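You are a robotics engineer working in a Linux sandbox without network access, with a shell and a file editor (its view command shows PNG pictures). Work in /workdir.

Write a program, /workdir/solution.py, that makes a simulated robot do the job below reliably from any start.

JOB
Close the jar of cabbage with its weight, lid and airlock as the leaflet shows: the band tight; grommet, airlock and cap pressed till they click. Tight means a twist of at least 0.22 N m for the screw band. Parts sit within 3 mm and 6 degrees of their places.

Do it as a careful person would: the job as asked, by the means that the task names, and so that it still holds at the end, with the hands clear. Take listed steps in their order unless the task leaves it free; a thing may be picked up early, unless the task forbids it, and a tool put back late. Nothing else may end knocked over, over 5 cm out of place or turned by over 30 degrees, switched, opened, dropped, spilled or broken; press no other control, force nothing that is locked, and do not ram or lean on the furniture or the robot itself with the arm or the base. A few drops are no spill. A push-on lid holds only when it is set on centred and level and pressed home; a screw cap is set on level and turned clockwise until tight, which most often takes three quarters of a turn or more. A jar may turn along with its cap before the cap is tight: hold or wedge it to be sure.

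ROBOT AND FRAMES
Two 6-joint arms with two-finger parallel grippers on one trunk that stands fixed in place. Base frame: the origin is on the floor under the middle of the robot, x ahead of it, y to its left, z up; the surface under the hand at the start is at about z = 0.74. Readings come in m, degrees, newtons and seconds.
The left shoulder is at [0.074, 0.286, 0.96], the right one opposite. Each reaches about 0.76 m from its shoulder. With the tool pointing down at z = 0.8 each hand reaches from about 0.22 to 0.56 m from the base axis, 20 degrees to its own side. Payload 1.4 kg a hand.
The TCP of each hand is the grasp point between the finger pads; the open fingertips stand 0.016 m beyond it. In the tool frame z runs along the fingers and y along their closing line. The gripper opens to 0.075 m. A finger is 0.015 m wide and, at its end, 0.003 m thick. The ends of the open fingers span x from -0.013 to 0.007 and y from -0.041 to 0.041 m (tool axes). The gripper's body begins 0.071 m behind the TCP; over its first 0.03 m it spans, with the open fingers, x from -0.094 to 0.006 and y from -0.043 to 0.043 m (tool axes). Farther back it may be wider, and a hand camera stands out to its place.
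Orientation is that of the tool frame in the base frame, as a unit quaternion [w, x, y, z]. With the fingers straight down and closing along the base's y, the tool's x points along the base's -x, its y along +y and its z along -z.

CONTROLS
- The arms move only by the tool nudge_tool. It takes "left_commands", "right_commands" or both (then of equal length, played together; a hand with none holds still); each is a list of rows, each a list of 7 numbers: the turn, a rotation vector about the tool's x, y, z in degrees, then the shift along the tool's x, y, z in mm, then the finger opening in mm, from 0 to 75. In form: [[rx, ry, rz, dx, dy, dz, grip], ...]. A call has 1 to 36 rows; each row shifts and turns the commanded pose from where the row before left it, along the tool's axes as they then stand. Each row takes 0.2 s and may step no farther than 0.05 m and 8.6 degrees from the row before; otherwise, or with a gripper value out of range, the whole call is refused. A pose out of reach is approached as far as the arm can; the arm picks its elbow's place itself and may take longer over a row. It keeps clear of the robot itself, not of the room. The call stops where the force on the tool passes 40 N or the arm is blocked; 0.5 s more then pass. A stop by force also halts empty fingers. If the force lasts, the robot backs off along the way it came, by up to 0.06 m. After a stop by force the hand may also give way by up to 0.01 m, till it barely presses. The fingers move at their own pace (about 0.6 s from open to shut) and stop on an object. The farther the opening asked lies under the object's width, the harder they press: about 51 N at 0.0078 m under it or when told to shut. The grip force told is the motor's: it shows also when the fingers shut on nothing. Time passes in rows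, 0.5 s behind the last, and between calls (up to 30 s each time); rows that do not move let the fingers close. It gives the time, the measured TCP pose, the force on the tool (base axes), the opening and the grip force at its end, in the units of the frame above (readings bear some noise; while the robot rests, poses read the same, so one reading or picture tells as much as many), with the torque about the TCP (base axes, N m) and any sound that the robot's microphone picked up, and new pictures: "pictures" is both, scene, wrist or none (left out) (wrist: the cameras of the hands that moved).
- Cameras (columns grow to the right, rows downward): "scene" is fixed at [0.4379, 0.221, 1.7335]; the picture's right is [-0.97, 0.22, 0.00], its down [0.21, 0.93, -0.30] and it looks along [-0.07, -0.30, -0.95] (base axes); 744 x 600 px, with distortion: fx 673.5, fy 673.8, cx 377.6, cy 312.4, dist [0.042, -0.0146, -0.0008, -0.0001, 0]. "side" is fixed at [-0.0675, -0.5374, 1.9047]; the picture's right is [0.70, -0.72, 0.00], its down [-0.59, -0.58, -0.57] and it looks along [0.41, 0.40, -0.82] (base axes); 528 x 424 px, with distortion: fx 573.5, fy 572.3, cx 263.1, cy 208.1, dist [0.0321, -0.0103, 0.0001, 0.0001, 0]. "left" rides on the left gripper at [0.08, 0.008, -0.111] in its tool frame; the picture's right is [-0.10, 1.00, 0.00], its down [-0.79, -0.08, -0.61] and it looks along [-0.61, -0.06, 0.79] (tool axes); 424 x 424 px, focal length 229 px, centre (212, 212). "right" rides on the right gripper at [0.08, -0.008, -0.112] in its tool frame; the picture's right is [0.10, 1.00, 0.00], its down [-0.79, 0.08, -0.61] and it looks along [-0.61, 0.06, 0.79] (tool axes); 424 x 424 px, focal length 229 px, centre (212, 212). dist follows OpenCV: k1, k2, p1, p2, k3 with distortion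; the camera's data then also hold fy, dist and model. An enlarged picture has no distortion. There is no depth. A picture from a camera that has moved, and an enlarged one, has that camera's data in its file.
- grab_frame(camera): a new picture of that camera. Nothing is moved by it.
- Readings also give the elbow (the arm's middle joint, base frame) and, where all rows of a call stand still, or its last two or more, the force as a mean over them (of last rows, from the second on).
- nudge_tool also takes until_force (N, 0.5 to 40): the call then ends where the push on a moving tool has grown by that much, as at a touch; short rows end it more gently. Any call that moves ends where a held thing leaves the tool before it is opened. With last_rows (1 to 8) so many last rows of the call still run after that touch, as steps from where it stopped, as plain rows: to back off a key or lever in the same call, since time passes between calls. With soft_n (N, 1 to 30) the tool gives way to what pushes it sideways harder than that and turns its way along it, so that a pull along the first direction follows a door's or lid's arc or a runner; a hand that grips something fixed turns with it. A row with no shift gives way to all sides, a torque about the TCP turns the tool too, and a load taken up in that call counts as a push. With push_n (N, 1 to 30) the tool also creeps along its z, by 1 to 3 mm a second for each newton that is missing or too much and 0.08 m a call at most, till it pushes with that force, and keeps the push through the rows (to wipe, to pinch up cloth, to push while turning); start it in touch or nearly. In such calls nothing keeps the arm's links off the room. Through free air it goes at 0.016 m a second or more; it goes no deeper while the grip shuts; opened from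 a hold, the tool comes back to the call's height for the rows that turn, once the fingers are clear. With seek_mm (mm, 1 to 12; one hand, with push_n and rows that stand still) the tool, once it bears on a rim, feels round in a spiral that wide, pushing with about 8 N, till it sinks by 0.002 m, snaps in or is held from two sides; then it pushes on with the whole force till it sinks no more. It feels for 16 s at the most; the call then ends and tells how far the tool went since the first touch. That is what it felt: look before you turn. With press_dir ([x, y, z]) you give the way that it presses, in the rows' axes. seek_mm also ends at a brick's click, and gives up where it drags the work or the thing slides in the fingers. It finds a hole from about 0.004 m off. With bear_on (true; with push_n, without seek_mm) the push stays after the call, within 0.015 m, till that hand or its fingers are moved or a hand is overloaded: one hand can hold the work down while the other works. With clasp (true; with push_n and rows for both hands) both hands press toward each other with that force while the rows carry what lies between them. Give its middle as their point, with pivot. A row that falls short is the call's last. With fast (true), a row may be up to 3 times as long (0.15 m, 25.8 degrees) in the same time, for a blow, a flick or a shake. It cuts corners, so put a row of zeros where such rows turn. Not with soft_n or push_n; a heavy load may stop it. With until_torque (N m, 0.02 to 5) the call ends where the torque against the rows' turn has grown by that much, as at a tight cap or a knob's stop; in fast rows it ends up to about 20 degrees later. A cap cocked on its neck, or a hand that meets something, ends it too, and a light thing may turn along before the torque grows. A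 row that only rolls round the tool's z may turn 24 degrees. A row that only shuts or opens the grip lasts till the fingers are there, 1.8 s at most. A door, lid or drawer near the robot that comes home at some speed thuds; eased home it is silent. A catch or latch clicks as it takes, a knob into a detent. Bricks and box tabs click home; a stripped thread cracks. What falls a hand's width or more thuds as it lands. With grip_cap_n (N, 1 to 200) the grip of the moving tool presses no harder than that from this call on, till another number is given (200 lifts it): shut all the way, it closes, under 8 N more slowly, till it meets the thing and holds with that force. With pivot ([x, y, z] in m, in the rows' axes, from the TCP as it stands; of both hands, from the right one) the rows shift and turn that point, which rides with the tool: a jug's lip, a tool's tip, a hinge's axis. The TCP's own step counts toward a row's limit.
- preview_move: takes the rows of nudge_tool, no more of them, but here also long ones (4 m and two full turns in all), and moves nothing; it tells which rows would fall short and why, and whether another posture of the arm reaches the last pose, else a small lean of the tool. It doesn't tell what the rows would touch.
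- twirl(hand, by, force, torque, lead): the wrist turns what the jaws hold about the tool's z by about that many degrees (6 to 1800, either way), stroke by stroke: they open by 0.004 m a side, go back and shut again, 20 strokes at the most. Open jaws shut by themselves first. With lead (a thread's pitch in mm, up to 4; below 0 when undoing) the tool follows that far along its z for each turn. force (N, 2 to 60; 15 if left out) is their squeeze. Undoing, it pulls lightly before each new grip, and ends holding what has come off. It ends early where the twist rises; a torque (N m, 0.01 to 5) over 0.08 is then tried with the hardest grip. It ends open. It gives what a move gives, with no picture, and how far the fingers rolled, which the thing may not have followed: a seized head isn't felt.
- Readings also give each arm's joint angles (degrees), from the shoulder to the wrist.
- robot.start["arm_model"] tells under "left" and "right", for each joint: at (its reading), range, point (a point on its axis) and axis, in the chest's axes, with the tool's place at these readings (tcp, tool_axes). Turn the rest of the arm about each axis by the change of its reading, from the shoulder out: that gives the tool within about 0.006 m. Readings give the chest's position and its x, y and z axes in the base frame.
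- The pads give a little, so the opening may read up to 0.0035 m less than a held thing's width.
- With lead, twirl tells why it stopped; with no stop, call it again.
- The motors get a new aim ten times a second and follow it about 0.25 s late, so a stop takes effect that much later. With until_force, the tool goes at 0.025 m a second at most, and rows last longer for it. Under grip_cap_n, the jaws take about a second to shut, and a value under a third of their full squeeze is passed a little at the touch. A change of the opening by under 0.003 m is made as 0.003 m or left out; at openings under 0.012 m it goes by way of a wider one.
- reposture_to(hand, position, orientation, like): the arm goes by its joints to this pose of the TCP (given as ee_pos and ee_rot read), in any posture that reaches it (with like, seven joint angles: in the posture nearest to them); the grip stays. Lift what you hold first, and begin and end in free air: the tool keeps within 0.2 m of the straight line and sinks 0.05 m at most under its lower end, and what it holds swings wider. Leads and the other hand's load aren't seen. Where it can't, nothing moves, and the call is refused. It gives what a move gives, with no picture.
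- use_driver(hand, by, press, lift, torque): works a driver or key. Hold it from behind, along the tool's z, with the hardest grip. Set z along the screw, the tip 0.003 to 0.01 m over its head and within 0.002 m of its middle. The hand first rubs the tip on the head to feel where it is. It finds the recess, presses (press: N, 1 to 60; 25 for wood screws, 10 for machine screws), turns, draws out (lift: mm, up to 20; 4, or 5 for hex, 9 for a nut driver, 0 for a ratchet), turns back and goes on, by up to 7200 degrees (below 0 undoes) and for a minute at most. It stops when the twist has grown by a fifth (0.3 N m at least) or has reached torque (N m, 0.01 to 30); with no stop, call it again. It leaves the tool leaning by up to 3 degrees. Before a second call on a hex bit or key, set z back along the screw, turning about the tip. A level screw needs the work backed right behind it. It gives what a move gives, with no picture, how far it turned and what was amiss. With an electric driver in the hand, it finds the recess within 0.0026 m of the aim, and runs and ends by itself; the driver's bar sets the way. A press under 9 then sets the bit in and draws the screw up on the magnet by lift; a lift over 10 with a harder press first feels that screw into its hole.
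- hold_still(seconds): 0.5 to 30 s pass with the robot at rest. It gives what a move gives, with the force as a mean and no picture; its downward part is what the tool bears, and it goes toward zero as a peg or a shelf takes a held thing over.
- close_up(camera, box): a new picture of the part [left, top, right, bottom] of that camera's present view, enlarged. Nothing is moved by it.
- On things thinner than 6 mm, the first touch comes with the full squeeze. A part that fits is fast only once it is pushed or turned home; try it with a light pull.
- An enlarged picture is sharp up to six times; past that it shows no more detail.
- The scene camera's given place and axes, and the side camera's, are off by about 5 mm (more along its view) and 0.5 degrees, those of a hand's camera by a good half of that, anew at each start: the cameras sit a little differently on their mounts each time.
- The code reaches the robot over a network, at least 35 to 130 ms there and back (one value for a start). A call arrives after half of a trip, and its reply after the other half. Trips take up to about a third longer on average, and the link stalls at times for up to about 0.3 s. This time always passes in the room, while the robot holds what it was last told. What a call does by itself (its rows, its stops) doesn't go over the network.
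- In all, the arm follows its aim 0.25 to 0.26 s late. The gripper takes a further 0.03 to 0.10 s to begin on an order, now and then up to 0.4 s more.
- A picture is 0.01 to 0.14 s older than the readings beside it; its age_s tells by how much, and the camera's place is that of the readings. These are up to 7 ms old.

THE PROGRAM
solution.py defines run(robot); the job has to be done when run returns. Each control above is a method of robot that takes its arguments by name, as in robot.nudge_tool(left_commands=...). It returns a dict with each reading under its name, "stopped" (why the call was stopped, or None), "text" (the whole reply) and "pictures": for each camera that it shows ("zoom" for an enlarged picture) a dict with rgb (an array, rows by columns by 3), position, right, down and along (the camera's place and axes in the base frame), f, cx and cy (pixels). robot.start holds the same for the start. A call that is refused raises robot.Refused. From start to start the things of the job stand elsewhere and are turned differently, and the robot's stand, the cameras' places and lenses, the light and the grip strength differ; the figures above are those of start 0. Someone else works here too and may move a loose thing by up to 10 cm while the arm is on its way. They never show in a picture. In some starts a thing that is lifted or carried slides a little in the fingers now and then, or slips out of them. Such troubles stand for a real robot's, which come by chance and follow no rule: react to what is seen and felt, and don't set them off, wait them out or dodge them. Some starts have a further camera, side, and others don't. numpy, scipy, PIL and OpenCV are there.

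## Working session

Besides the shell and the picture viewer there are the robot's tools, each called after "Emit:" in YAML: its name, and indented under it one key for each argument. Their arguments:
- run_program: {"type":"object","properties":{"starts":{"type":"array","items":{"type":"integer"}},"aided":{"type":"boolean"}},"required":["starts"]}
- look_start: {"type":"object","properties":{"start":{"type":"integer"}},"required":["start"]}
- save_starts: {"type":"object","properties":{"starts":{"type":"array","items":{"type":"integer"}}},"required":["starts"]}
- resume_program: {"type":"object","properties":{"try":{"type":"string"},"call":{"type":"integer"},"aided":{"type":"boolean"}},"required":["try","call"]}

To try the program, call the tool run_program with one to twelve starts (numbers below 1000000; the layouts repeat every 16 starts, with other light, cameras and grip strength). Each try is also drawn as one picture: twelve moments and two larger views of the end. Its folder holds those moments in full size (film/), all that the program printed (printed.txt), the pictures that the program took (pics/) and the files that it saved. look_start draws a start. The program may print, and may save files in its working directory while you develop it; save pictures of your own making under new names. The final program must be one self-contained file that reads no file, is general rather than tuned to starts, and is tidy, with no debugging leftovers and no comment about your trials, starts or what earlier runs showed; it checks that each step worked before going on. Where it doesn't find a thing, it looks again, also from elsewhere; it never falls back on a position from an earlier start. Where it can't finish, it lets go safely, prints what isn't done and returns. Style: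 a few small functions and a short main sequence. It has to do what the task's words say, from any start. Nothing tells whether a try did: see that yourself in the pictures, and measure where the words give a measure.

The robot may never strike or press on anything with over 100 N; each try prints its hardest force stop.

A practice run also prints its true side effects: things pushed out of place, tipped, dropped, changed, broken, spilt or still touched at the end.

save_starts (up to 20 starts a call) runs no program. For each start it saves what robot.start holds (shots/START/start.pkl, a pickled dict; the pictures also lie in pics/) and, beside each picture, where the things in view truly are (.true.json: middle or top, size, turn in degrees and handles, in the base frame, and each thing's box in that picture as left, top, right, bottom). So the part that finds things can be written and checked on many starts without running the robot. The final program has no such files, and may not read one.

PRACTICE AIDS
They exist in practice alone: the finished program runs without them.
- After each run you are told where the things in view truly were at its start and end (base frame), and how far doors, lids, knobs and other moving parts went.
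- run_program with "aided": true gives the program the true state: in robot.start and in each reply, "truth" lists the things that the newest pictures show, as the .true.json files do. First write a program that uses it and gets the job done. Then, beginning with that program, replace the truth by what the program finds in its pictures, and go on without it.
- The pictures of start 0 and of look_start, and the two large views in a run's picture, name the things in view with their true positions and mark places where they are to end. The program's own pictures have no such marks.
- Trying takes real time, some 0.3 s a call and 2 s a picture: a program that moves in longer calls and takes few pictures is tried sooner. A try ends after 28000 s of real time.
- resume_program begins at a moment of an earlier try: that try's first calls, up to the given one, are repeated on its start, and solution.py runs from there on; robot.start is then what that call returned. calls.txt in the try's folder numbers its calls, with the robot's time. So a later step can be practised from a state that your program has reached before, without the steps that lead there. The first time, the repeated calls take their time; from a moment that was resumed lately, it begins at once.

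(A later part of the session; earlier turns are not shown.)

```bash
cd /workdir; cat src/d_parts.py src/g_plan.py src/h_find.py
```

```text
# ---------------------------------------------------------------- the things of the job

SHAPES = {
    'jar': Turned([(0, 0, -1), (48, 0, 0), (48, 87, 0), (47, 95, 0), (43.8, 102.7, 0), (38.4, 109, 0), (32.4, 113.5, 0),
                   (26, 117.4, 0.8), (26, 162, 0.25), (22.3, 162, -1), (43.8, 80, 0), (43.7, 87, 0), (42.7, 94, 0), (40, 100.5, 0),
                   (35.5, 105.8, 0), (29.8, 110.2, 0), (21.8, 115, 0), (21.8, 138.3, 1), (0, 138.3, -1)],
                  [(48, 0, 113), (28, 113, 158, 22.3), (26, 158, 162, 22.3)],
                  [(0, 0), (43.5, 0), (43, 90), (39.5, 100.5), (33, 107.5), (21.5, 115), (21.5, 138), (0, 138)]),
    'weight': Turned([(0, 0, 0), (18.6, 0, 0), (20.1, 0.6, 0), (21, 2, 0), (21, 9.3, 0), (20.1, 10.7, 0), (18.6, 11.2, 0),
                      (7, 11.2, 0.4), (7, 19.6, 0), (6.4, 20.8, 0), (5, 21.3, 0), (0, 21.3, 0)], [(21, 0, 11), (7, 11, 21)]),
    'ring': Turned([(19, 0, 0.7), (20.1, 0, 0.7), (21.5, 5, 0.3), (26, 5, 0.7), (26, 9, 0.7), (19, 9, 0.7)],
                   [(21.5, 0, 5, 19), (26, 5, 9, 19)]),
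    'lid': Turned([(8, 0, 0.7), (17, 0, 0.7), (18, 5, 0.3), (26, 5, 0.7), (26, 6.9, 0.7), (12.5, 6.9, 0.5),
                   (12.5, 15.9, 0.7), (8, 15.9, 0.7)], [(18, 0, 5), (26, 5, 7), (12.5, 7, 16)]),
    'band': Turned([(27.9, 0, 0.7), (30, 0, 0.7), (30, 17, 0), (29.1, 21, 0.7), (21.1, 21, 0.7), (21.1, 18, 0.7),
                    (27.5, 18, 0.1)], [(30, 0, 21)]),
    'grommet': Turned([(4.7, 0, 0.7), (6.25, 0, 0.7), (7.1, 2.9, 0), (7.1, 8, 0.3), (10.55, 8, 0.7), (10.55, 17, 0.7),
                       (5.85, 17, 0.7)], [(7, 0, 8), (10.5, 8, 17)]),
    'body': Turned([(0, 0, 0), (3.1, 0, 0.3), (4.4, 1.8, 0), (4.4, 14, 0.3), (12, 14, 0.6), (17, 20, 0.7), (17, 74, 0.5),
                    (14.2, 74, 0.5), (14.2, 20, -1), (3.9, 20, 0), (3.9, 53.4, 0), (2.8, 56, 0.8), (0, 56, 0)],
                   [(4.5, 0, 14), (14, 14, 17), (17, 17, 74)],
                   [(0, 0), (3.1, 0), (4.4, 1.8), (4.4, 14), (12, 14), (17, 20), (3.9, 20), (3.9, 53.4), (2.8, 56), (0, 56)]),
    'bell': Turned([(9, 0, 0.7), (11, 0, 0.7), (11, 30, 0), (10.85, 31.7, 0.3), (9.6, 32, 0), (0, 32, 0), (0, 30, 0),
                    (9, 30, 0)], [(11, 0, 32)]),
    'cap': Turned([(18.4, 0, 0.7), (20.5, 0, 0.7), (20.5, 11, 0), (20.3, 12.1, 0.7), (0, 12.1, 0), (0, 9, 0),
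                   (17.5, 9, 0.2)], [(20.5, 0, 12)]),
    'lid board': Board(0.18), 'airlock board': Board(0.14), 'leaflet': Leaflet()}

PARTS = ['weight', 'ring', 'lid', 'band', 'grommet', 'body', 'bell', 'cap']
BOARDS = ['lid board', 'airlock board']
RESTS = {'weight': [0, 143, 180], 'ring': [0, 180], 'lid': [0, 180], 'band': [0, 90, 180], 'grommet': [0, 63, 90, 180],
         'body': [0, 90, 180], 'bell': [0, 90, 180], 'cap': [0, 90, 180]}  # tilts at which they lie on the flat
WOOD = np.array([210, 183, 143])
COLOURS = {  # from shade to glare, in a light in which the boards look like WOOD
    'jar': [(70, 35, 52), (135, 70, 105), (200, 150, 178)],
    'weight': [(150, 135, 105), (205, 190, 155), (223, 207, 176), (232, 224, 208)],
    'ring': [(150, 65, 22), (205, 105, 45), (227, 143, 83), (228, 175, 135)],
    'lid': [(70, 68, 66), (140, 136, 130), (231, 226, 216), (250, 250, 250)],
    'band': [(80, 60, 18), (128, 98, 29), (200, 165, 70), (233, 221, 177)],
    'grommet': [(20, 18, 17), (45, 42, 40), (100, 94, 88)],
    'body': [(120, 128, 128), (166, 176, 173), (235, 235, 232)],
    'bell': [(35, 65, 100), (81, 131, 174), (125, 167, 192), (174, 195, 210)],
    'cap': [(130, 25, 20), (196, 59, 42), (225, 129, 119), (230, 175, 168)],
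    'leaflet': [(150, 148, 142), (235, 231, 222)],
    **dict.fromkeys(BOARDS, [(70, 52, 32), (150, 125, 90), WOOD, (226, 206, 175)])}


# ---------------------------------------------------------------- choosing a grasp

# walls that the pads can meet (mm): from which height to which, how far off the axis their middle is, how wide they are,
# and how much is to be said against them
Wall = namedtuple('Wall', 'low high offset width drawback', defaults=[0])
WALLS = {'weight': [Wall(12, 21, 0, 14), Wall(1, 10, 0, 42)],
         'ring': [Wall(5, 9, 22.5, 7), Wall(5, 9, -22.5, 7), Wall(5, 9, 0, 52, 3)],
         'lid': [Wall(7, 16, 0, 25), Wall(5, 7, 0, 52)], 'band': [Wall(0, 20, 0, 60)],
         'grommet': [Wall(8, 17, 0, 21), Wall(2, 8, 0, 14)], 'body': [Wall(20, 74, 0, 34), Wall(2, 13, 0, 9)],
         'bell': [Wall(0, 31, 0, 22)], 'cap': [Wall(0, 12, 0, 41)]}
SQUEEZE = {'weight': 25, 'ring': 15, 'lid': 25, 'band': 25, 'grommet': 15, 'body': 15, 'bell': 10, 'cap': 15}  # N

# what a part sits on, and the heights of its foot above that one's foot (mm):
# at the first touch, from which on it may be let go, at which it is let go, and when home
Seat = namedtuple('Seat', 'base touch entered release home')
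SEATS = {'weight': Seat('jar', 162, 152, 141, 137.7), 'ring': Seat('jar', 162, 160.5, 159.5, 157),
         'lid': Seat('ring', 9, 6.5, 4, 4), 'band': Seat('jar', 168, 159, 155, 150), 'grommet': Seat('lid', 16, 12.5, 9.5, 8),
         'body': Seat('grommet', 17, 9, 5, 3), 'bell': Seat('body', 74, 64, 54, 27), 'cap': Seat('body', 74, 70.5, 67.5, 66)}

Grasps = namedtuple('Grasps', 'poses width opening merit')  # tool poses in a part's frame, by way of holding and by spin
Move = namedtuple('Move', 'value arm width opening pick place')  # place: where the part goes, None for its seat
FAIR = 1.0  # a move of this value is worth no rest on the way


def mouth(room, name):
    return carry(room[name], UP * SHAPES[name].height / 2)


def seat_pose(room, name, height):
    """The pose of a part whose foot stands this many mm above the foot of its base."""
    base = SEATS[name].base
    return frame(p=mouth(room, base) + UP * (height * MM - SHAPES[base].height + SHAPES[name].height / 2))


def backed(T, distance):
    return shifted(T, -distance * T[..., :3, 2])


def spun(G):
    """Tool poses in a part's frame, spun about its axis."""
    return frame(rot(np.outer(np.arange(0, 360, 12) * RAD, UP))) @ G[..., None, :, :]


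@cache
def grasps(name):
    """The ways to hold a part; their merit grows with the length of wall that lies well within the pads."""
    shape, ways = SHAPES[name], []
    for wall in WALLS[name]:
        opening = min(wall.width + (10 if wall.width < 15 else 14), 75) * MM
        line = np.arange(wall.low + 0.25, wall.high, 0.5)[:, None] * UP * MM - UP * shape.height / 2
        hands = [(d, hand_balls(opening)) for d in (0, 0.01, 0.02)] + [(0.05, hand_balls(0))]
        for lean, height, depth in product(np.arange(-144, 145, 6) * RAD, np.linspace(0.1, 0.9, 3 + len(line) // 40), (2, 4, 7, 12)):
            R = leaning(0.0, lean)
            G = frame(R, line[int(height * len(line))] + R @ [-np.clip(6 * lean, -2, 3), wall.offset, depth - 16] * MM)
            x, _, z = carry(np.linalg.inv(G), line).T / MM
            cover = 0.5 * np.clip(np.min([7.5 - x, 0.55 * (16 - z), 0.7 * (x - Fingers.section(z)[0]) + 1.5], 0), 0, 4).sum()
            if cover > 2.5 and all((shape.gap(carry(backed(G, d), hand[:, :3])) - hand[:, 3]).min() > MM for d, hand in hands):
                awkward = np.interp(abs(lean / RAD - 15), [0, 45, 150], [0, 0.7, 1.2]) + wall.drawback
                ways.append((G, wall.width * MM, opening, 0.5 * np.log(min(cover, 60) / 20) - awkward))
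    G, width, opening, merit = map(np.array, zip(*ways))
    return Grasps(spun(G), width, opening, merit - merit.max())


def rate(arms, room, ways, T, wanted=True):
    """How well each arm can take a part at T or leave it there, by way and by spin; -inf where it can't."""
    poses, values = T @ ways.poses, np.full((len(arms), *ways.poses.shape[:2]), -np.inf)
    for width, opening in set(zip(ways.width, ways.opening)):
        wide, shut = hand_balls(opening), hand_balls(width)
        lowest = (poses[..., 2, :] @ np.c_[wide[:, :3], np.ones(len(wide))].T - wide[:, 3]).min(-1)
        tried = np.nonzero(((ways.width == width) & wanted)[:, None] & (lowest > TABLE) & (poses[..., 2, 2] < 0.2))
        tool = poses[tried]
        stops = np.array([tool, backed(tool, 0.025), backed(tool, 0.06), shifted(tool, 0.04 * UP)])
        postures = np.array([arm.solve(stops) for arm in arms])
        free = np.array([arm.leeway(q).min(0) for arm, q in zip(arms, postures)])
        gap = np.where(free.max(0) > 2 * RAD, 3 * MM, 0)
        for stop, hand in zip([*stops, tool, tool], [wide[::5], wide[::2], wide[::2], shut[::2], shut[:40], wide]):
            alive = gap > 0.5 * MM
            gap[alive] = np.minimum(gap[alive], (room.gap(carry(stop[alive], hand[:, :3])) - hand[:, 3]).min(-1))
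        for arm, q, spare in zip(arms, postures, free):
            alive = (gap > 0.5 * MM) & (spare > 2 * RAD)
            spare[alive] = np.minimum(spare[alive], 4 * arm.elbow_room(room, q[0, alive]))
        strain = [0.5 * q[:, 4] ** 2 + 0.15 * q[:, 5] ** 2 + arm.misgiving(q) for arm, q in zip(arms, postures[:, 0])]
        values[:, tried[0], tried[1]] = np.where((gap > 0.5 * MM) & (free > 2 * RAD),
                                                 0.3 * gap / MM + 3 * np.minimum(free, 0.15) - strain, -np.inf)
    return values


def rate_seat(arms, room, ways, name):
    """As rate, for the grasps with which the hand's camera has a good view of the seat."""
    lean = np.arctan2(-ways.poses[:, 0, 2, 0], -ways.poses[:, 0, 2, 2]) / RAD
    values = rate(arms, room, ways, seat_pose(room, name, SEATS[name].release), lean > -14)
    return values - np.interp(lean, [-12, 0, 64, 100], [0.5, 0, 0, 0.7])[:, None]


def free_spots(room):
    """Places with room around them: the best on the table to either side, and the best on the lid board."""
    P = np.array([(x, y, 0) for x in np.arange(0.32, 0.53, 0.02) for y in np.arange(-0.4, 0.41, 0.02)])
    P[:, 2] = room.level(P)
    P = P[(room.level(P[:, None] + 0.04 * heading(np.arange(8) * np.pi / 4)) == P[:, 2:]).all(1)]
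    free = np.min([SHAPES[name].gap(carry(np.linalg.inv(T), P + 0.02 * UP)) * (0.6 if name in ('jar', 'leaflet') else 1)
                   for name, T in room.items() if name != 'lid board'], 0)
    score = np.minimum(free, 0.08) - 0.15 * np.abs(P[:, 0] - 0.39) - 0.08 * np.abs(np.abs(P[:, 1]) - 0.15)
    raised, left = P[:, 2] > TABLE, P[:, 1] > room['jar'][1, 3]
    zones = [zone & (free > 0.03) for zone in (raised, ~raised & left, ~raised & ~left)]
    return [P[zone][score[zone].argmax()] for zone in zones if zone.any()]


def rests(room, name, tilts=None, drop=0.0):
    """Poses in which a part can be let go: those in which it stays, or with given tilts and this far over the ground."""
    tilts = tilts or [tilt for tilt in (0, 90) if tilt in RESTS[name] and (name, tilt) != ('body', 0)]
    axes = [np.sin(tilt * RAD) * heading(az) + np.cos(tilt * RAD) * UP for tilt in tilts
            for az in np.arange(8 if tilt else 1) * np.pi / 4]
    poses = [posed(spot, axis) for spot in free_spots(room) for axis in axes]
    return [shifted(T, UP * (drop + T[2, 3] - carry(T, SHAPES[name].hull)[:, 2].min())) for T in poses]


def best_move(arms, ways, here, there, place=None):
    value = here.max(2) + there.max(2) + ways.merit
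    a, w = np.unravel_index(value.argmax(), value.shape)
    return Move(value[a, w], arms[a], ways.width[w], ways.opening[w], ways.poses[w, here[a, w].argmax()], place)


def plan(arms, room, name):
    """The first move of the best way to take a part to its seat, with up to two rests on the way; None if there is none.

    A flat part that lies upside down is let go steeply tilted, so that it tips over."""
    ways, others = grasps(name), room.without(name)
    here, seat = rate(arms, others, ways, room[name]), rate_seat(arms, others, ways, name)
    move = best_move(arms, ways, here, seat)
    if move.value < FAIR and here.max() > -np.inf:
        places = rests(others, name)
        tables = [rate(arms, others, ways, T) for T in places]
        worth = [best_move(arms, ways, table, seat).value for table in tables]
        for table, T, value in zip(tables, places, worth):
            onward = max(min(best_move(arms, ways, table, further).value, v) for further, v in zip(tables, worth))
            first = best_move(arms, ways, here, table, T)
            value = min(first.value + 0.5, max(value, onward - 0.7)) + 0.1 * first.value - 0.7 - norm((T - room[name])[:2, 3])
            move = max(move, first._replace(value=value), key=lambda m: m.value)
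    for tilt, drop in ((45, 0.002), (60, 0.015), (70, 0.03)):
        if move.value == -np.inf and room[name][2, 2] < np.cos(tilt * RAD):
            moves = [best_move(arms, ways, here, rate(arms, others, ways, T), T) for T in rests(others, name, [tilt], drop)]
            move = max([move, *moves], key=lambda m: m.value)
    return move if move.value > -np.inf else None




# ---------------------------------------------------------------- finding the things

class Cell:
    """The robot's arms and fixed cameras, and what they know of the room."""

    def __init__(self, robot):
        self.arms, self.room = [Arm(robot, side) for side in SIDES], Room()
        self.arms[0].other, self.arms[1].other = self.arms[::-1]
        self.cameras = [Camera(robot, name) for name in ('scene', 'side') if name in robot.start['pictures']]
        self.scene, self.refusal, self.part = self.cameras[0], robot.Refused, PARTS[0]

    @property
    def clicks(self):
        """How many parts have been heard to click in and not out again."""
        return sum(arm.clicks for arm in self.arms)

    def pause(self, mishap):
        """Reports a mishap, takes the strain off the arms and notes the postures they were in."""
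        print(f'{self.part}: {mishap}')
        for arm in self.arms:
            arm.relax()
            arm.mishaps.append(arm.joints)

    def park(self):
        for arm in sorted(self.arms, key=lambda arm: arm.load is not None):
            arm.park(self.room)


def candidates(camera, room, name, overview):
    """The poses of a thing at the spots where its colour shows, the best first."""
    matches = []
    for spot in islice(spots(overview, room, name), 5):
        if camera.sees(spot) and all(norm(spot - m.pose[:3, 3]) > 1.3 * SHAPES[name].size or m.share < 0.5 for m in matches):
            matches.append(recognise([camera.look(spot, max(0.06, 1.3 * SHAPES[name].size))], room, name, spot)[0])
            if matches[-1].share > 0.7 or name in ('leaflet', 'jar'):
                break
    return [match.pose for match in sorted(matches, key=lambda match: -match.evidence) if match.share > 0.25]


def find(cell, name, overview):
    """The pose of a large thing, by the scene camera or else by another."""
    for camera in cell.cameras:
        for T in candidates(camera, cell.room, name, overview if camera is cell.scene else camera.look()):
            return T
    raise Failed(f'the {name} was not found')


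def survey(cell):
    """Finds the boards, by them the scene camera's errors, and then all the other things."""
    room, scene = cell.room, cell.scene
    cell.park()
    overview = scene.look()
    for name in BOARDS:
        room[name] = find(cell, name, overview)
    sight = np.mean([unit(room[name][:3, 3] - overview.eye) for name in BOARDS], 0)
    scene.gains = balance(overview, room)
    scene.shift = sight / sight[2] * np.average([TABLE + Board.height / 2 - room[name][2, 3] for name in BOARDS], weights=[2, 1])
    overview = scene.look()
    for name in BOARDS:
        room[name] = room.rested(name, shifted(room[name], scene.shift), overview.eye)
    for name in ('leaflet', 'jar'):
        room[name] = find(cell, name, overview)
    for name in ('cap', 'bell', 'ring', 'band', 'lid', 'weight', 'body', 'grommet'):
        room.update({name: T for T in candidates(scene, room, name, overview)[:1]})


def warm_up(arm, room):
    """Finds the errors of an arm's readings by looking at the boards from several postures."""
    arm.find_fingers()
    near, far = sorted(room.ground().values(), key=lambda T: -T[1, 3] * SIDES[arm.side])
    for board, dip, distance, swing in ((near, 55, 0.38, 0), (near, 40, 0.3, 35), (far, 45, 0.34, 0), (near, 55, 0.28, -25)):
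        postures, sights = arm.vantages(room, board[:3, 3], dip + np.array([-10, 0, 10]), [distance, distance + 0.05])
        if len(postures):
            wish = rot(swing * RAD * UP) @ unit((board[:3, 3] - shoulder(arm.side)) * [1, 1, 0]) - UP * np.tan(dip * RAD)
            arm.travel(room, postures[np.argmax(sights @ wish)])
            arm.find_itself(room)
    arm.park(room)


def match_jar(camera, room, spot, reach):
    """The jar, with what is on it, near a spot."""
    stack, T = room.stack()
    T = shifted(T, (spot - T[:3, 3]) * [1, 1, 0])
    view = camera.look(T[:3, 3] - 0.04 * UP, 0.115)
    seen = view.at_height(view.pixel(sweep(view, stack, [T], reach)[0][:3, 3]), T[2, 3])
    return fit([view], stack, frame(p=seen), belief([0.02, 0.02, 1e-3], 1e-4), slack=2 * MM)


def follow_jar(cell):
    """Looks whether the jar stands where it did; else finds it again, with or without the part in work on it."""
    room, part = cell.room, cell.part
    names, match = room.stacked(), match_jar(cell.scene, room, room['jar'][:3, 3], 0.012)
    states = room.without(part), Room(room, **{part: seat_pose(room, part, SEATS[part].home)})
    for camera, enough in zip(cell.cameras, (0.45, 0.35)):
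        if match.share < enough:
            places = islice(spots(camera.look(), room.ground(), 'jar'), 2)
            others = [match_jar(camera, state, spot, 0.04) for spot, state in product(places, states)]
            match = max([match, *others], key=lambda m: m.evidence)
    if match.share < 0.3:
        raise Failed('the jar was not found')
    shift = (match.pose - room['jar'])[:3, 3] * [1, 1, 0]
    room.update({name: shifted(room[name], shift) for name in names})


def take_stock(cell):
    """Clears the cameras' sight and looks whether the jar or a board has been moved."""
    room = cell.room
    cell.park()
    follow_jar(cell)
    overview = cell.scene.look()
    overview.screens = [(SHAPES[name], room[name]) for name in room.stacked()]
    for name in BOARDS:
        if judge(overview, SHAPES[name], room[name])[0] < 0.4:
            room[name] = room.rested(name, find(cell, name, overview), overview.eye)


def look_closely(cell, name, views):
    """A picture of a part from near by, from a side that the other views don't show; None if no hand gets near."""
    room, options = cell.room, []
    point = room[name][:3, 3]
    seen_from = unit(point - np.array([view.eye for view in views]))
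    for arm in cell.arms:
        postures, sights = arm.vantages(room, point, [30, 42, 55], [0.2, 0.25])
        rays = point - sights[:, None] * np.arange(0.03, 0.2, 0.01)[:, None]
        unhindered = np.minimum(room.without(name).gap(rays).min(1) / SHAPES[name].size, 0.8)
        value = 2 * unhindered - (sights @ seen_from.T).max(1) - 3 * norm((arm.pose(postures) @ arm.mount)[:, :3, 3] - point)
        value += 0.7 * np.abs(sights @ room[name][:3, 2]) * (name == 'bell')
        options += [(v, arm, q) for v, q in zip(value - 0.4 * postures[:, 4] ** 2 - abs(point[1] - shoulder(arm.side)[1]), postures)]
    if not options:
        return None
    options.sort(key=lambda option: -option[0])
    arm = options[0][1]
    arm.other.park(room)
    arm.travel(room, *[q for _, holder, q in options if holder is arm][:30:6])
    arm.find_itself(room)
    return arm.look_at(room, name, 0.025)


def examine(cell, name):
    """Looks at a part from more and more sides till it is clear how it lies; tells whether it is there at all."""
    room = cell.room
    cell.park()
    views = [cell.scene.look_at(room, name, 0.025)]
    for enough in (0.42 if name == 'body' else 0.55, 0.35, 0.35):
        views.append(look_closely(cell, name, views))
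        if views[-1] is None:
            return len(views) > 2
        best, *others = recognise(views, room, name, room[name][:3, 3])
        if best.share < enough:
            return len(views) > 2
        if best.evidence < 0.35 * len(views):
            return False
        room[name] = best.pose
        if all(m.evidence < best.evidence - 1.5 for m in others if angle(m.pose[:3, 2], best.pose[:3, 2]) > 25 * RAD):
            break
    return True


def guesses(cell, name):
    """Where a part may be: where it was, then wherever the fixed cameras and the hands' cameras show its colour."""
    room = cell.room
    if name in room:
        yield room[name]
    for camera in cell.cameras:
        cell.park()
        yield from candidates(camera, room.fixtures(), name, camera.look())[:3]
    for arm, y in product(cell.arms, (0.35, 0.1)):
        postures, sights = arm.vantages(room, np.array([0.45, y * SIDES[arm.side], TABLE]), [55, 65], [0.38, 0.44])
        if len(postures):
            arm.other.park(room)
            arm.travel(room, postures[sights[:, 0].argmax()])
            yield from candidates(arm, room.fixtures(), name, arm.look())[:2]


def locate(cell, name):
    for T in guesses(cell, name):
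        cell.room[name] = T
        if cell.scene.sees(T[:3, 3]) and examine(cell, name):
            return
        del cell.room[name]
    raise Failed(f'the {name} was not found')
```

```bash
cd /workdir; cat src/b_shapes.py; sed -n 1,110p src/e_room.py
```

```text
# ---------------------------------------------------------------- shapes

def posed(centre, axis):
    return frame(rot(align(UP, unit(np.asarray(axis) + [1e-6, 0, 0]))), centre)


def tube_gap(P, radius, low, high, bore=-1.0):
    """Signed distance of points from a cylinder or tube about the z axis."""
    r, h = norm(P[..., :2]), np.abs(P[..., 2] - (low + high) / 2) - (high - low) / 2
    r = np.maximum(r - radius, bore - r)
    return np.hypot(np.maximum(r, 0), np.maximum(h, 0)) + np.minimum(np.maximum(r, h), 0)


def box_gap(P, half):
    d = np.abs(P) - half
    return norm(np.maximum(d, 0)) + np.minimum(d.max(-1), 0)


def strokes(corners, step):
    """Points and tangents along a chain of straight lines."""
    X, tangents = [], []
    for a, b in zip(corners[:-1], corners[1:]):
        n = max(1, round(norm(b - a) / step))
        X.append(a + np.outer((np.arange(n) + 0.5) / n, b - a))
        tangents.append(np.tile(unit(b - a), (n, 1)))
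    return np.concatenate(X), np.concatenate(tangents)


class Turned:
    """A solid of revolution about z, its origin at half height.

    profile: (radius, height, crispness of the circle there), anticlockwise, in mm.
    bulk: tubes (radius, from, to, bore) that enclose it. core: its opaque part, if it is see-through.
    """

    def __init__(self, profile, bulk, core=None):
        profile = np.array(profile, float)
        self.height = profile[:, 1].max() * MM
        self.bulk = np.array([(*tube, -1000)[:4] for tube in bulk]) * MM - [0, self.height / 2, self.height / 2, 0]
        self.corners, self.crisp = profile[:, :2] * MM - [0, self.height / 2], profile[:, 2]
        self.radius = self.corners[:, 0].max()
        self.size = np.hypot(self.radius, self.height / 2)
        self.step = min(2 * MM, self.size / 14)
        self.sides = np.roll(self.corners, -1, 0) - self.corners
        self.normals = unit(self.sides[:, ::-1] * [1, -1])
        self.convex = np.sum(np.roll(self.normals, 1, 0) * self.sides, 1) < 0
        counts = (2 * np.pi * self.corners[:, 0] / self.step).astype(int) * (self.crisp >= 0)
        self.circle = np.repeat(np.arange(len(counts)), counts)
        self.phase = np.concatenate([(np.arange(n) + 0.5) / max(n, 1) for n in counts]) * 2 * np.pi
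        self.clear = core is not None
        solid = np.zeros((int(self.height * 1e4) + 9, int(self.radius * 1e4) + 4), np.uint8)
        cv2.fillPoly(solid, [np.round(np.array(core or profile)[:, :2] * 10 + [0, 4]).astype(np.int32)], 1)
        self.solid = cv2.erode(solid, np.ones((3, 3), np.uint8)) > 0
        self.hull = np.array([k * r * heading(t) + h * UP for r, *ends, _ in self.bulk for h in ends
                              for k in (1, 0.75) for t in np.arange(16) * np.pi / 8])

    def gap(self, P):
        return np.min([tube_gap(P, *c) for c in self.bulk], 0)

    def contains(self, P):
        rows, columns = self.solid.shape
        return self.solid[np.clip(((P[..., 2] + self.height / 2) * 1e4 + 4.5).astype(int), 0, rows - 1),
                          np.clip((norm(P[..., :2]) * 1e4 + 0.5).astype(int), 0, columns - 1)]

    def edges(self, eye):
        """The points, tangents and weights of the edges seen from eye."""
        k, az, far = self.circle, np.arctan2(eye[1], eye[0]), norm(eye[:2]) + 1e-9
        out = heading(self.phase + az)
        X = [out * self.corners[k, :1] + UP * self.corners[k, 1:]]
        sight = np.c_[np.sum((eye - X[0]) * out, 1), eye[2] - X[0][:, 2]]
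        below, above = np.sum(self.normals[k - 1] * sight, 1), np.sum(self.normals[k] * sight, 1)
        crease = (below > 0) & (above > 0) | self.clear
        weights = [np.where((below * above < 0) & self.convex[k], 1, self.crisp[k] * crease)]
        tangents = [np.cross(UP, out)]
        for n, p, side, crisp in zip(self.normals, self.corners, self.sides, self.crisp):
            cos = (p[0] - n[1] * (eye[2] - p[1]) / n[0]) / far if n[0] > 0.2 and crisp >= 0 else 2
            count = round(norm(side) * far / norm(eye) / self.step)
            for sign in (1, -1) if abs(cos) < 1 and count else ():
                plane = np.array([heading(az + sign * np.arccos(cos)), UP])
                X.append((p + np.outer((np.arange(count) + 0.5) / count, side)) @ plane)
                tangents.append(np.tile(unit(side) @ plane, (count, 1)))
                weights.append(np.ones(count))
        X, tangents, weights = map(np.concatenate, (X, tangents, weights))
        keep = np.flatnonzero(weights)
        reach = np.r_[0.3, 0.6, np.arange(1, 2000 * self.size, 500 * self.step)] * MM
        keep = keep[~self.contains(X[keep, None] + unit(eye - X[keep])[:, None] * reach[:, None]).any(1)]
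        return X[keep], tangents[keep], weights[keep]


def hidden(X, eye, screens):
    """Which points lie behind one of the screens (shape, pose), seen from eye."""
    behind = np.zeros(len(X), bool)
    for screen, S in screens:
        P = carry(np.linalg.inv(S), X)
        sight = unit(carry(np.linalg.inv(S), eye) - P)
        reach = np.linspace(-1.5, 1.5, 60) * screen.size - np.sum(P * sight, 1)[:, None]
        behind |= screen.contains(P[:, None] + sight[:, None] * np.maximum(reach, MM)[..., None]).any(1)
    return behind


class Stack:
    """Things (shape, pose) that sit on one another, taken as one."""
    size, step = 0.04, 2 * MM

    def __init__(self, members):
        self.members = members

    def edges(self, eye):
        found = []
        for shape, T in self.members:
            X, tangents, weights = shape.edges(carry(np.linalg.inv(T), eye))
            X = carry(T, X)
            seen = ~hidden(X, eye, [member for member in self.members if member[0] is not shape]) & (X[:, 2] > -0.08)
            found.append((X[seen], tangents[seen] @ T[:3, :3].T, weights[seen] * shape.step / self.step))
        return tuple(map(np.concatenate, zip(*found)))


class Board:
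    """A square wooden board with rounded corners."""
    height = 18 * MM

    def __init__(self, width):
        self.half = np.array([width, width, self.height]) / 2
        self.size, self.step, corner = norm(self.half), 4 * MM, 9 * MM
        outline = [(width / 2 - corner) * 2 ** 0.5 * heading((k + 0.5) * np.pi / 2) + corner * heading((k + t) * np.pi / 2)
                   for k in range(4) for t in (0, 0.33, 0.67, 1)]
        self.outline, self.tangents = strokes(np.array(outline + outline[:1]), self.step)
        self.hull = self.outline + UP * self.height / 2

    def gap(self, P):
        return box_gap(P, self.half)

    def contains(self, P):
        return self.gap(P) < -MM

    def edges(self, eye):
        X, lift = self.outline, UP * self.height / 2
        near = np.sum((eye - X) * np.cross(self.tangents, UP), 1) > 0.04 * eye[2]
        return (np.r_[X + lift, X[near] - lift], np.r_[self.tangents, self.tangents[near]],
                np.r_[np.ones(len(X)), np.full(near.sum(), 0.5)])


class Leaflet:
    """A sheet that leans back on a prop; its foot runs along y."""
    half = np.array([0.0965, 0.21, 0.1325])
    height, size, step = 2 * half[2], norm(half), 0.01
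    hull = np.array([(x, y, z) for x, z in ((-1, -1), (0.39, 1), (1, -1)) for y in (-1, 1)]) * half

    def gap(self, P):
        face = unit(np.cross(self.hull[2] - self.hull[0], [0, 1, 0]))
        return np.maximum(box_gap(P, self.half), (P - self.hull[0]) @ face) - 8 * MM

    def edges(self, eye):
        X, tangents = strokes(self.hull[[0, 1, 3, 2, 0]], self.step)
        return X, tangents, np.ones(len(X))


class Fingers:
    """The gripper's fingers in the tool frame, at a given opening."""
    size, step = 0.04, 1.5 * MM

    def __init__(self, opening):
        self.half = opening / 2

    def edges(self, eye):
        lines = [[(6.08, 0.3, 15.93), (6.08, 2.44, 15.93), (6.17, 7.52, -12.41), (6.47, 15.63, -32.31)],
                 [(-4.49, 0, 15.75), (-26.2, 0.46, -8.05)]]
        parts = [strokes((np.array(line) * MM + [0, self.half, 0]) * [1, s, 1], self.step)
                 for line in lines for s in (1, -1)]
        X, tangents = map(np.concatenate, zip(*parts))
        return X, tangents, np.ones(len(X))

    @staticmethod
    def section(z):
        """How far back a finger reaches and how thick it is at z, all in mm."""
        return np.interp(z, [-56, -8, 16], [-105, -26, -4.5]), np.interp(z, [-56, -32, -12, 16], [25, 15.6, 7.5, 2.5])

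    def contains(self, P, margin=0.7):
        x, y, z = P[..., 0] / MM, (np.abs(P[..., 1]) - self.half) / MM, P[..., 2] / MM
        back, thick = self.section(z)
        finger = (y > -margin) & (y < thick + margin) & (z < 16 + margin) & (x > back - margin)
        return (x < 6.2 + margin) & (z > -170) & (x > -106) & (finger | (z < -68) & (np.abs(P[..., 1]) < 0.045))


# ---------------------------------------------------------------- what stands where

class Room(dict):
    """The known poses of the things, by name."""

    def gap(self, P):
        """How far points are from the table, the things on it and the robot's stand."""
        gap = np.minimum(P[..., 2] - TABLE, box_gap(P - [0, 0, 0.6], np.array([0.14, 0.45, 0.31])))
        for name, T in self.items():
            near = norm(P - T[:3, 3]) < SHAPES[name].size + 0.07
            gap[near] = np.minimum(gap[near], SHAPES[name].gap(carry(np.linalg.inv(T), P[near])))
        return gap

    def without(self, name):
        return Room({other: T for other, T in self.items() if other != name})

    def ground(self):
        return Room({name: self[name] for name in BOARDS if name in self})

    def fixtures(self):
        """The room without the parts that lie about."""
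        return Room({name: T for name, T in self.items() if name not in PARTS or name in self.stacked()})

    def level(self, P):
        """The height of the table or board under points; a board's brink counts as table."""
        level = np.full(P.shape[:-1], TABLE)
        for name, T in self.ground().items():
            level[np.abs(carry(np.linalg.inv(T), P)[..., :2]).max(-1) < SHAPES[name].half[0] - 4 * MM] += Board.height
        return level

    def stacked(self):
        """The names of the jar and of the parts on it."""
        return [name for name, T in self.items() if name == 'jar' or name in PARTS and T[2, 3] > TABLE + 0.12
                and norm((T - self['jar'])[:2, 3]) < 0.03]

    def stack(self):
        """The jar with the parts on it as one shape, and its pose, which is at the top one's middle."""
        names = self.stacked()
        top = frame(p=np.r_[self['jar'][:2, 3], max(TABLE + 0.15, *(self[name][2, 3] for name in names))])
        return Stack([(SHAPES[name], np.linalg.inv(top) @ self[name]) for name in names]), top

    def props(self, name, T):
        """How many other things a part touches, the table counted in."""
        P = carry(T, SHAPES[name].hull)
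        gaps = [SHAPES[other].gap(carry(np.linalg.inv(S), P)) for other, S in self.items() if other != name]
        return sum(gap.min() < 4 * MM for gap in gaps + [P[:, 2] - TABLE])

    def rested(self, name, T, eye):
        """The pose, moved along the line of sight till the thing lies on the table or on a board."""
        shape, down = SHAPES[name], unit(T[:3, 3] - eye)
        if name not in PARTS:
            return shifted(T, down * (TABLE + shape.height / 2 - T[2, 3]) / down[2])
        hull = shape.hull
        if name in ('grommet', 'body') and T[2, 2] > 0.98 and self.without('lid board').level(T[None, :3, 3]) > TABLE:
            hull = hull[norm(hull[:, :2]) > shape.bulk[0, 0] + MM]
        steps = np.arange(-0.04, 0.04, 0.25 * MM)
        P = carry(T, hull) + steps[:, None, None] * down
        free = (P[..., 2] > self.level(P)).all(1)
        landings = steps[:-1][free[:-1] & ~free[1:]]
        return shifted(T, down * min(landings, key=abs, default=0))


def silhouette(view, X):
    mask = np.zeros(view.rgb.shape[:2], np.uint8)
    return cv2.fillConvexPoly(mask, cv2.convexHull(np.clip(view.pixel(X), -9999, 9999).astype(np.int32)), 1) > 0


def balance(view, room):
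    """The gains that make the boards in view look like WOOD."""
    tops = [silhouette(view, carry(room[b], SHAPES[b].hull)) for b in BOARDS if b in room]
    pixels = view.rgb[np.any(tops, 0) & (likeness(view.rgb, COLOURS[BOARDS[0]], 0.08) > 0.3)] if tops else []
    return WOOD / np.median(pixels, 0) if len(pixels) > 300 else np.ones(3)


def plain(view, region, tolerance):
    """How near each pixel is to the commonest colour of a region, in light or shade."""
    return likeness(view.rgb, np.median(view.rgb[region], 0) * np.array([[0.3], [1.1]]), tolerance)


def spots(view, room, name):
    """Points on the table where the colour of a thing stands out, the likeliest first."""
    shape, far = SHAPES[name], 0.9 if name == 'leaflet' else 0.78
    area = silhouette(view, np.array([[x, y, TABLE] for x in (0.15, far) for y in (-0.6, 0.6)]))
    if not area.any():
        return
    background = plain(view, area, 0.04)
    _, labels, sizes, _ = cv2.connectedComponentsWithStats(cv2.erode(np.uint8(background > 0.4), np.ones((3, 3))))
    large = np.isin(labels, 1 + np.flatnonzero(sizes[1:, 4] > 0.2 * sizes[1:, 4].max(initial=0)))
    if large.any():
        area &= cv2.fillConvexPoly(np.zeros(area.shape, np.uint8), cv2.convexHull(cv2.findNonZero(np.uint8(large))), 1) > 0
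    for other, T in room.items():
        covered = silhouette(view, carry(T, SHAPES[other].hull * 1.08))
        if other in BOARDS and name not in BOARDS and covered.any():
            background = np.maximum(background, plain(view, covered, 0.025) * cv2.dilate(np.uint8(covered), np.ones((7, 7))))
        elif other != name:
            area &= ~covered
    width = (0.04 if name == 'jar' else shape.size) * view.scale(np.array([0.45, 0, TABLE]))
    score = area * likeness(view.rgb, COLOURS[name], 0.045 if name in PARTS else 0.07) * (1 - background)
    if name in PARTS:
        around = cv2.medianBlur(np.uint8(view.rgb.clip(0, 255)), min(int(5 * width) | 1, 255))
        score *= 1 - np.exp(-100 * norm(np.log((view.rgb + 8) / (around + 8.0))) ** 2)
    score = cv2.GaussianBlur(np.float32(score), (0, 0), 0.45 * width)
    while score.max() > 0.06:
        u = np.unravel_index(score.argmax(), score.shape)[::-1]
        yield view.at_height(np.array(u, float), TABLE + (0.018 if name in PARTS else shape.height / 2))
        cv2.circle(score, tuple(map(int, u)), int(1.5 * width), 0, -1)


def attitudes(name):
    """The orientations in which a thing may be found."""
```

```bash
cd /workdir; cat dev/wrap.py | head -120; cat dev/b4.py; cat dev/sum.sh; ls runs 2>/dev/null | tail -3; ls
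```

```text
# ================================================================ dev wrapper
import os, pickle, contextlib, traceback, sys, time, zlib
np.set_printoptions(precision=2, suppress=True, linewidth=200)
TN={'fermenting jar':'jar','clay weight':'weight','sealing ring':'ring','pierced lid':'lid','screw band':'band','rubber grommet':'grommet','airlock body':'body','float bell':'bell','airlock cap':'cap','lid board':'lid board','airlock board':'airlock board','airlock leaflet':'leaflet'}
class Spy:
    def __init__(s, robot):
        s._r = robot; s.start = robot.start; s.Refused = robot.Refused; s.n = 0; s.truth = {}
        s._f = open('log.pkl', 'wb'); s._put('start', {}, robot.start)
    def _put(s, name, kw, r):
        e = dict(r)
        if e.get('pictures'): e['pictures'] = {k: dict(p, rgb=cv2.imencode('.png', p['rgb'])[1]) for k, p in e['pictures'].items()}
        pickle.dump((name, kw, e), s._f); s._f.flush()
        for t in r.get('truth') or []:
            if t['name'] in TN: s.truth[TN[t['name']]] = t
    def __getattr__(s, name):
        def call(**kw):
            r = getattr(s._r, name)(**kw); s.n += 1; s._put(name, kw, r)
            if r.get('stopped') or r.get('heard'): print(f'  [{s.n}] STOPPED:' if r.get('stopped') else f'  [{s.n}]', r['stopped'] or '', r.get('heard') or '')
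            return r
        return call
_main = run
def run(robot):
    global SPY
    with open('out.txt', 'w', buffering=1) as f, contextlib.redirect_stdout(f):
        SPY = Spy(robot); t0 = time.process_time()
        try: _main(SPY)
        except BaseException: traceback.print_exc(file=f)
        print('calls', SPY.n, 'cpu', round(time.process_time() - t0))
_vi = View.__init__
def _init(s, *a, **k): _vi(s, *a, **k); s.gains = a[1] if len(a) > 1 else 1; s.n = SPY.n if 'SPY' in globals() else 0
View.__init__ = _init
_fit = fit
def fit(views, shape, T, prior, slack=1.5 * MM, who=None):
    m = _fit(views, shape, T, prior, slack)
    if who not in ('polish', '<genexpr>', '<listcomp>', 'recognise') and 'SPY' in globals():
        nm = lambda sh: next((k for k, v in SHAPES.items() if v is sh), None) or ([(nm(a), b) for a, b in sh.members] if hasattr(sh, 'members') else 2 * getattr(sh, 'half', 0))
        with open('fits.pkl', 'ab') as f:
            pickle.dump((who, nm(shape), [(v.n, v.camera, [(nm(a), b) for a, b in v.screens]) for v in views], T, tuple(m)), f)
    return m
def _fmt(T0,T): return difference(T,T0)/np.repeat([MM,RAD],3)
def _trace(name,after=None,before=None):
    f=globals().get(name)
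    if f is None: return
    def safe(h,*a,**k):
        try: h and h(*a,**k)
        except Exception as e: print('trace error',name,repr(e))
    def g(*a,**k):
        safe(before,*a,**k)
        try: r=f(*a,**k)
        except Failed: _last['failed']=name;raise
        safe(after,r,*a,**k)
        return r
    globals()[name]=g
_last={}
_fit2=fit
def fit(views,shape,T,prior,slack=1.5*MM):
    m=_fit2(views,shape,T,prior,slack,who=sys._getframe(1).f_code.co_name);_last.update(m=m,T=T,views=views,shape=shape);return m
def P_(*a): print(f'  [{SPY.n}]',*a)
def tr_(name):
    t,j=SPY.truth.get(name),SPY.truth.get('jar')
    return '' if not t or not j else f"TRUE {np.round(np.array(t['centre'])*1000-np.array(j['centre'])*[1000,1000,0]-[0,0,740+SHAPES[name].height*500])} t{t['tilt']}"
def rel_(room,name): return np.round((room[name][:3,3]-room['jar'][:3,3]*[1,1,0])/MM-[0,0,740+SHAPES[name].height*500],1),f't{angle(room[name][:3,2],UP)/RAD:.0f}'
def save_(cell,tag):
    pickle.dump(([{k:v for k,v in a.__dict__.items() if k not in('robot','other','wide','load')} for a in cell.arms+cell.cameras],dict(cell.room),SPY.start,SPY.n),open(f'state_{tag}.pkl','wb'))
def _rec(r,views,room,name,spot):
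    b=r[0];riv=next((x for x in r if angle(x.pose[:3,2],b.pose[:3,2])>25*RAD),b)
    P_('recognise',name,len(views),f'sh {b.share:.2f} ev {b.evidence:.1f} riv {riv.evidence:.1f} t{angle(b.pose[:3,2],UP)/RAD:.0f}',b.pose[:2,3])
_trace('recognise',_rec)
_trace('install',None,lambda cell,name:(print('=====',name,SPY.n,'cpu',round(time.process_time())),save_(cell,name)))
_trace('locate',lambda r,cell,name:P_('located',name,*rel_(cell.room,name),tr_(name)))
_trace('match_jar',lambda m,cam,room,*a:P_('jar',round(m.share,2),(m.pose-room.stack()[1])[:2,3]/MM,*[SPY.truth['jar'][k] for k in('centre','yaw','tilt') if 'jar' in SPY.truth]))
_trace('plan',lambda m,arms,room,name:P_('NO PLAN') if m is None else P_('plan',m.arm.side,'lean',round(np.arctan2(-m.pick[2,0],-m.pick[2,2])/RAD),'w',m.width/MM,m.pick[:3,3]/MM,'value',round(m.value,2),None if m.place is None else (m.place[:3,3],m.place[:3,2])))
_trace('register',lambda r,arm,room,*a:P_('register',arm.side,round(judge(r,*room.stack())[0],2),((arm.shift-_last['shift'])/MM).round(1),'elbow',round(arm.joints[2]/RAD)),lambda arm,*a:_last.update(shift=arm.shift))
_trace('measure',lambda m,views,room,name,*a:P_('  measure',name,[round(float(judge(v,SHAPES[name],m.pose)[0]),2) for v in views],'moved',_fmt(room[name],m.pose)[:5].round(1),'at',*rel_(Room(room,**{name:m.pose}),name),tr_(name)))
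_trace('aim_at',lambda r,arm,room,name:P_('aim',name,round(_last['m'].share,2),*rel_(room,name),tr_(name)))
_trace('take',lambda r,room,name,move:P_('took',name,'width',round(move.arm.width/MM,1),move.arm.reply[move.arm.side+'_grip_force']))
_trace('lower',lambda r,arm,T,*a:P_('lowered, left',round(r/MM,1),_fmt(T,arm.pose()).round(1)))
_trace('inspect',lambda r,cell,name,*a:P_('INSPECT',name,np.round(off_seat(cell.room,name),1),tr_(name)))
_trace('pressing_pose',lambda r,*a:P_('pressing',r[0].side,'lean',round(angle(-r[1][:3,2],UP)/RAD),'most',round(r[2])))
_trace('longest_stroke',lambda r,*a:P_('stroke',r[0].arm.side,'lean',round(np.arctan2(-r[0].pick[2,0],-r[0].pick[2,2])/RAD),round(r[1]/RAD)))
_trace('turn_stroke',lambda r,arm,start,axis,stroke,tw:P_('turned',round(r/RAD),np.array(tw[-6:]),'off',_fmt(turned(start,-r*UP,axis),arm.pose())[:3].round(1)))
_bear=Arm.bear
def _b(s,poses,force,point,ahead=0.):
    r=_bear(s,poses,force,point,ahead)
    with open('bear.txt','a') as f: print(SPY.n,sys._getframe(1).f_code.co_name,force,r,_fmt(poses[-1],s.pose()).round(1),s.reply[s.side+'_force'],s.reply[s.side+'_ft_torque'],round(s.width/MM,1),s.reply.get('heard') or '',file=f)
    return r
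Arm.bear=_b
if os.path.exists('/workdir/dev/resume.txt'):
    _path,_part,*_parts=open('/workdir/dev/resume.txt').read().split()
    def survey(cell):
        A,R,start,n=pickle.load(open(f'/workdir/runs/{_path}/state_{_part}.pkl','rb'))
        for a,d in zip(cell.arms+cell.cameras,A): a.__dict__.update(d)
        cell.room.update(R);SPY.n=n;open('first.txt','w').write(str(n))
    def warm_up(arm,room): pass
    _ci=Cell.__init__
    def _c(s,robot): robot.start=pickle.load(open(f'/workdir/runs/{_path}/state_{_part}.pkl','rb'))[2];_ci(s,robot)
    Cell.__init__=_c
    _install=install
    def install(cell,name):
        if name in _parts if _parts else PARTS.index(name)>=PARTS.index(_part): _install(cell,name)
exec(open('/workdir/dev/lib.py').read())
import re
for d in sorted(sum([glob.glob(f'/workdir/runs/{k}_start*') for k in sys.argv[1:]],[])):
    t=open(d+'/out.txt').read()
    if 'INSPECT bell' not in t: continue
    s=t[t.index('===== bell'):t.index('INSPECT bell')+200]
    try: n=int(re.findall(r'\[(\d+)\] lowered',s)[-1]);pl=re.findall(r'plan (\w+) lean (\S+)',s)[-1]
    except: continue
    ms=re.findall(r'\[(\d+)\]   measure (bell|body) .* at \[(.*?)\] t(\d+)',s);body=np.array([m for m in ms if m[1]=='body'][-1][2].split(),float)
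    land=np.array(next(m for m in ms if m[1]=='bell' and int(m[0])>n)[2].split(),float)-body
    f=open(d+'/log.pkl','rb')
    for i in range(n+2):
        e=pickle.load(f)
        tr={TN[x['name']]:x for x in e[2].get('truth') or [] if x['name'] in TN}
        if i==n: R=read_pose(e[2],pl[0])[:3,:3];pre=np.subtract(tr['bell']['centre'],tr['body']['centre'])*1000;tl=tr['bell']['tilt']
    y=unit(R[:,1]*[1,1,0]);x=np.cross(y,UP);x*=np.sign(x@R[:,2]);M=np.array([x,y])
    print(d[-3:],pl[0][0],pl[1],'pre',(M@pre).round(1),'z',pre[2].round(),'t',tl,'land',(M@land).round(1),'left',re.findall(r'lowered, left (\S+) (\[.*\])',s)[-1][1])
#!/bin/bash
# usage: sum.sh 032  -> one summary per run
for d in /workdir/runs/$1_start*; do echo "## $(basename $d): $(grep -v '^  \[' $d/out.txt | sed -e 's/===== \([a-z]*\) \([0-9]*\) cpu.*/[\1 \2]/' | cut -c1-160 | tr '\n' ' ')"; grep -E 'STOPPED|thud|crack' $d/out.txt | cut -c1-150 | head -8; done
047_start120
047_start121
047_start122
__pycache__
bak
dev
pics
runs
shots
solution.py
src
start0
```

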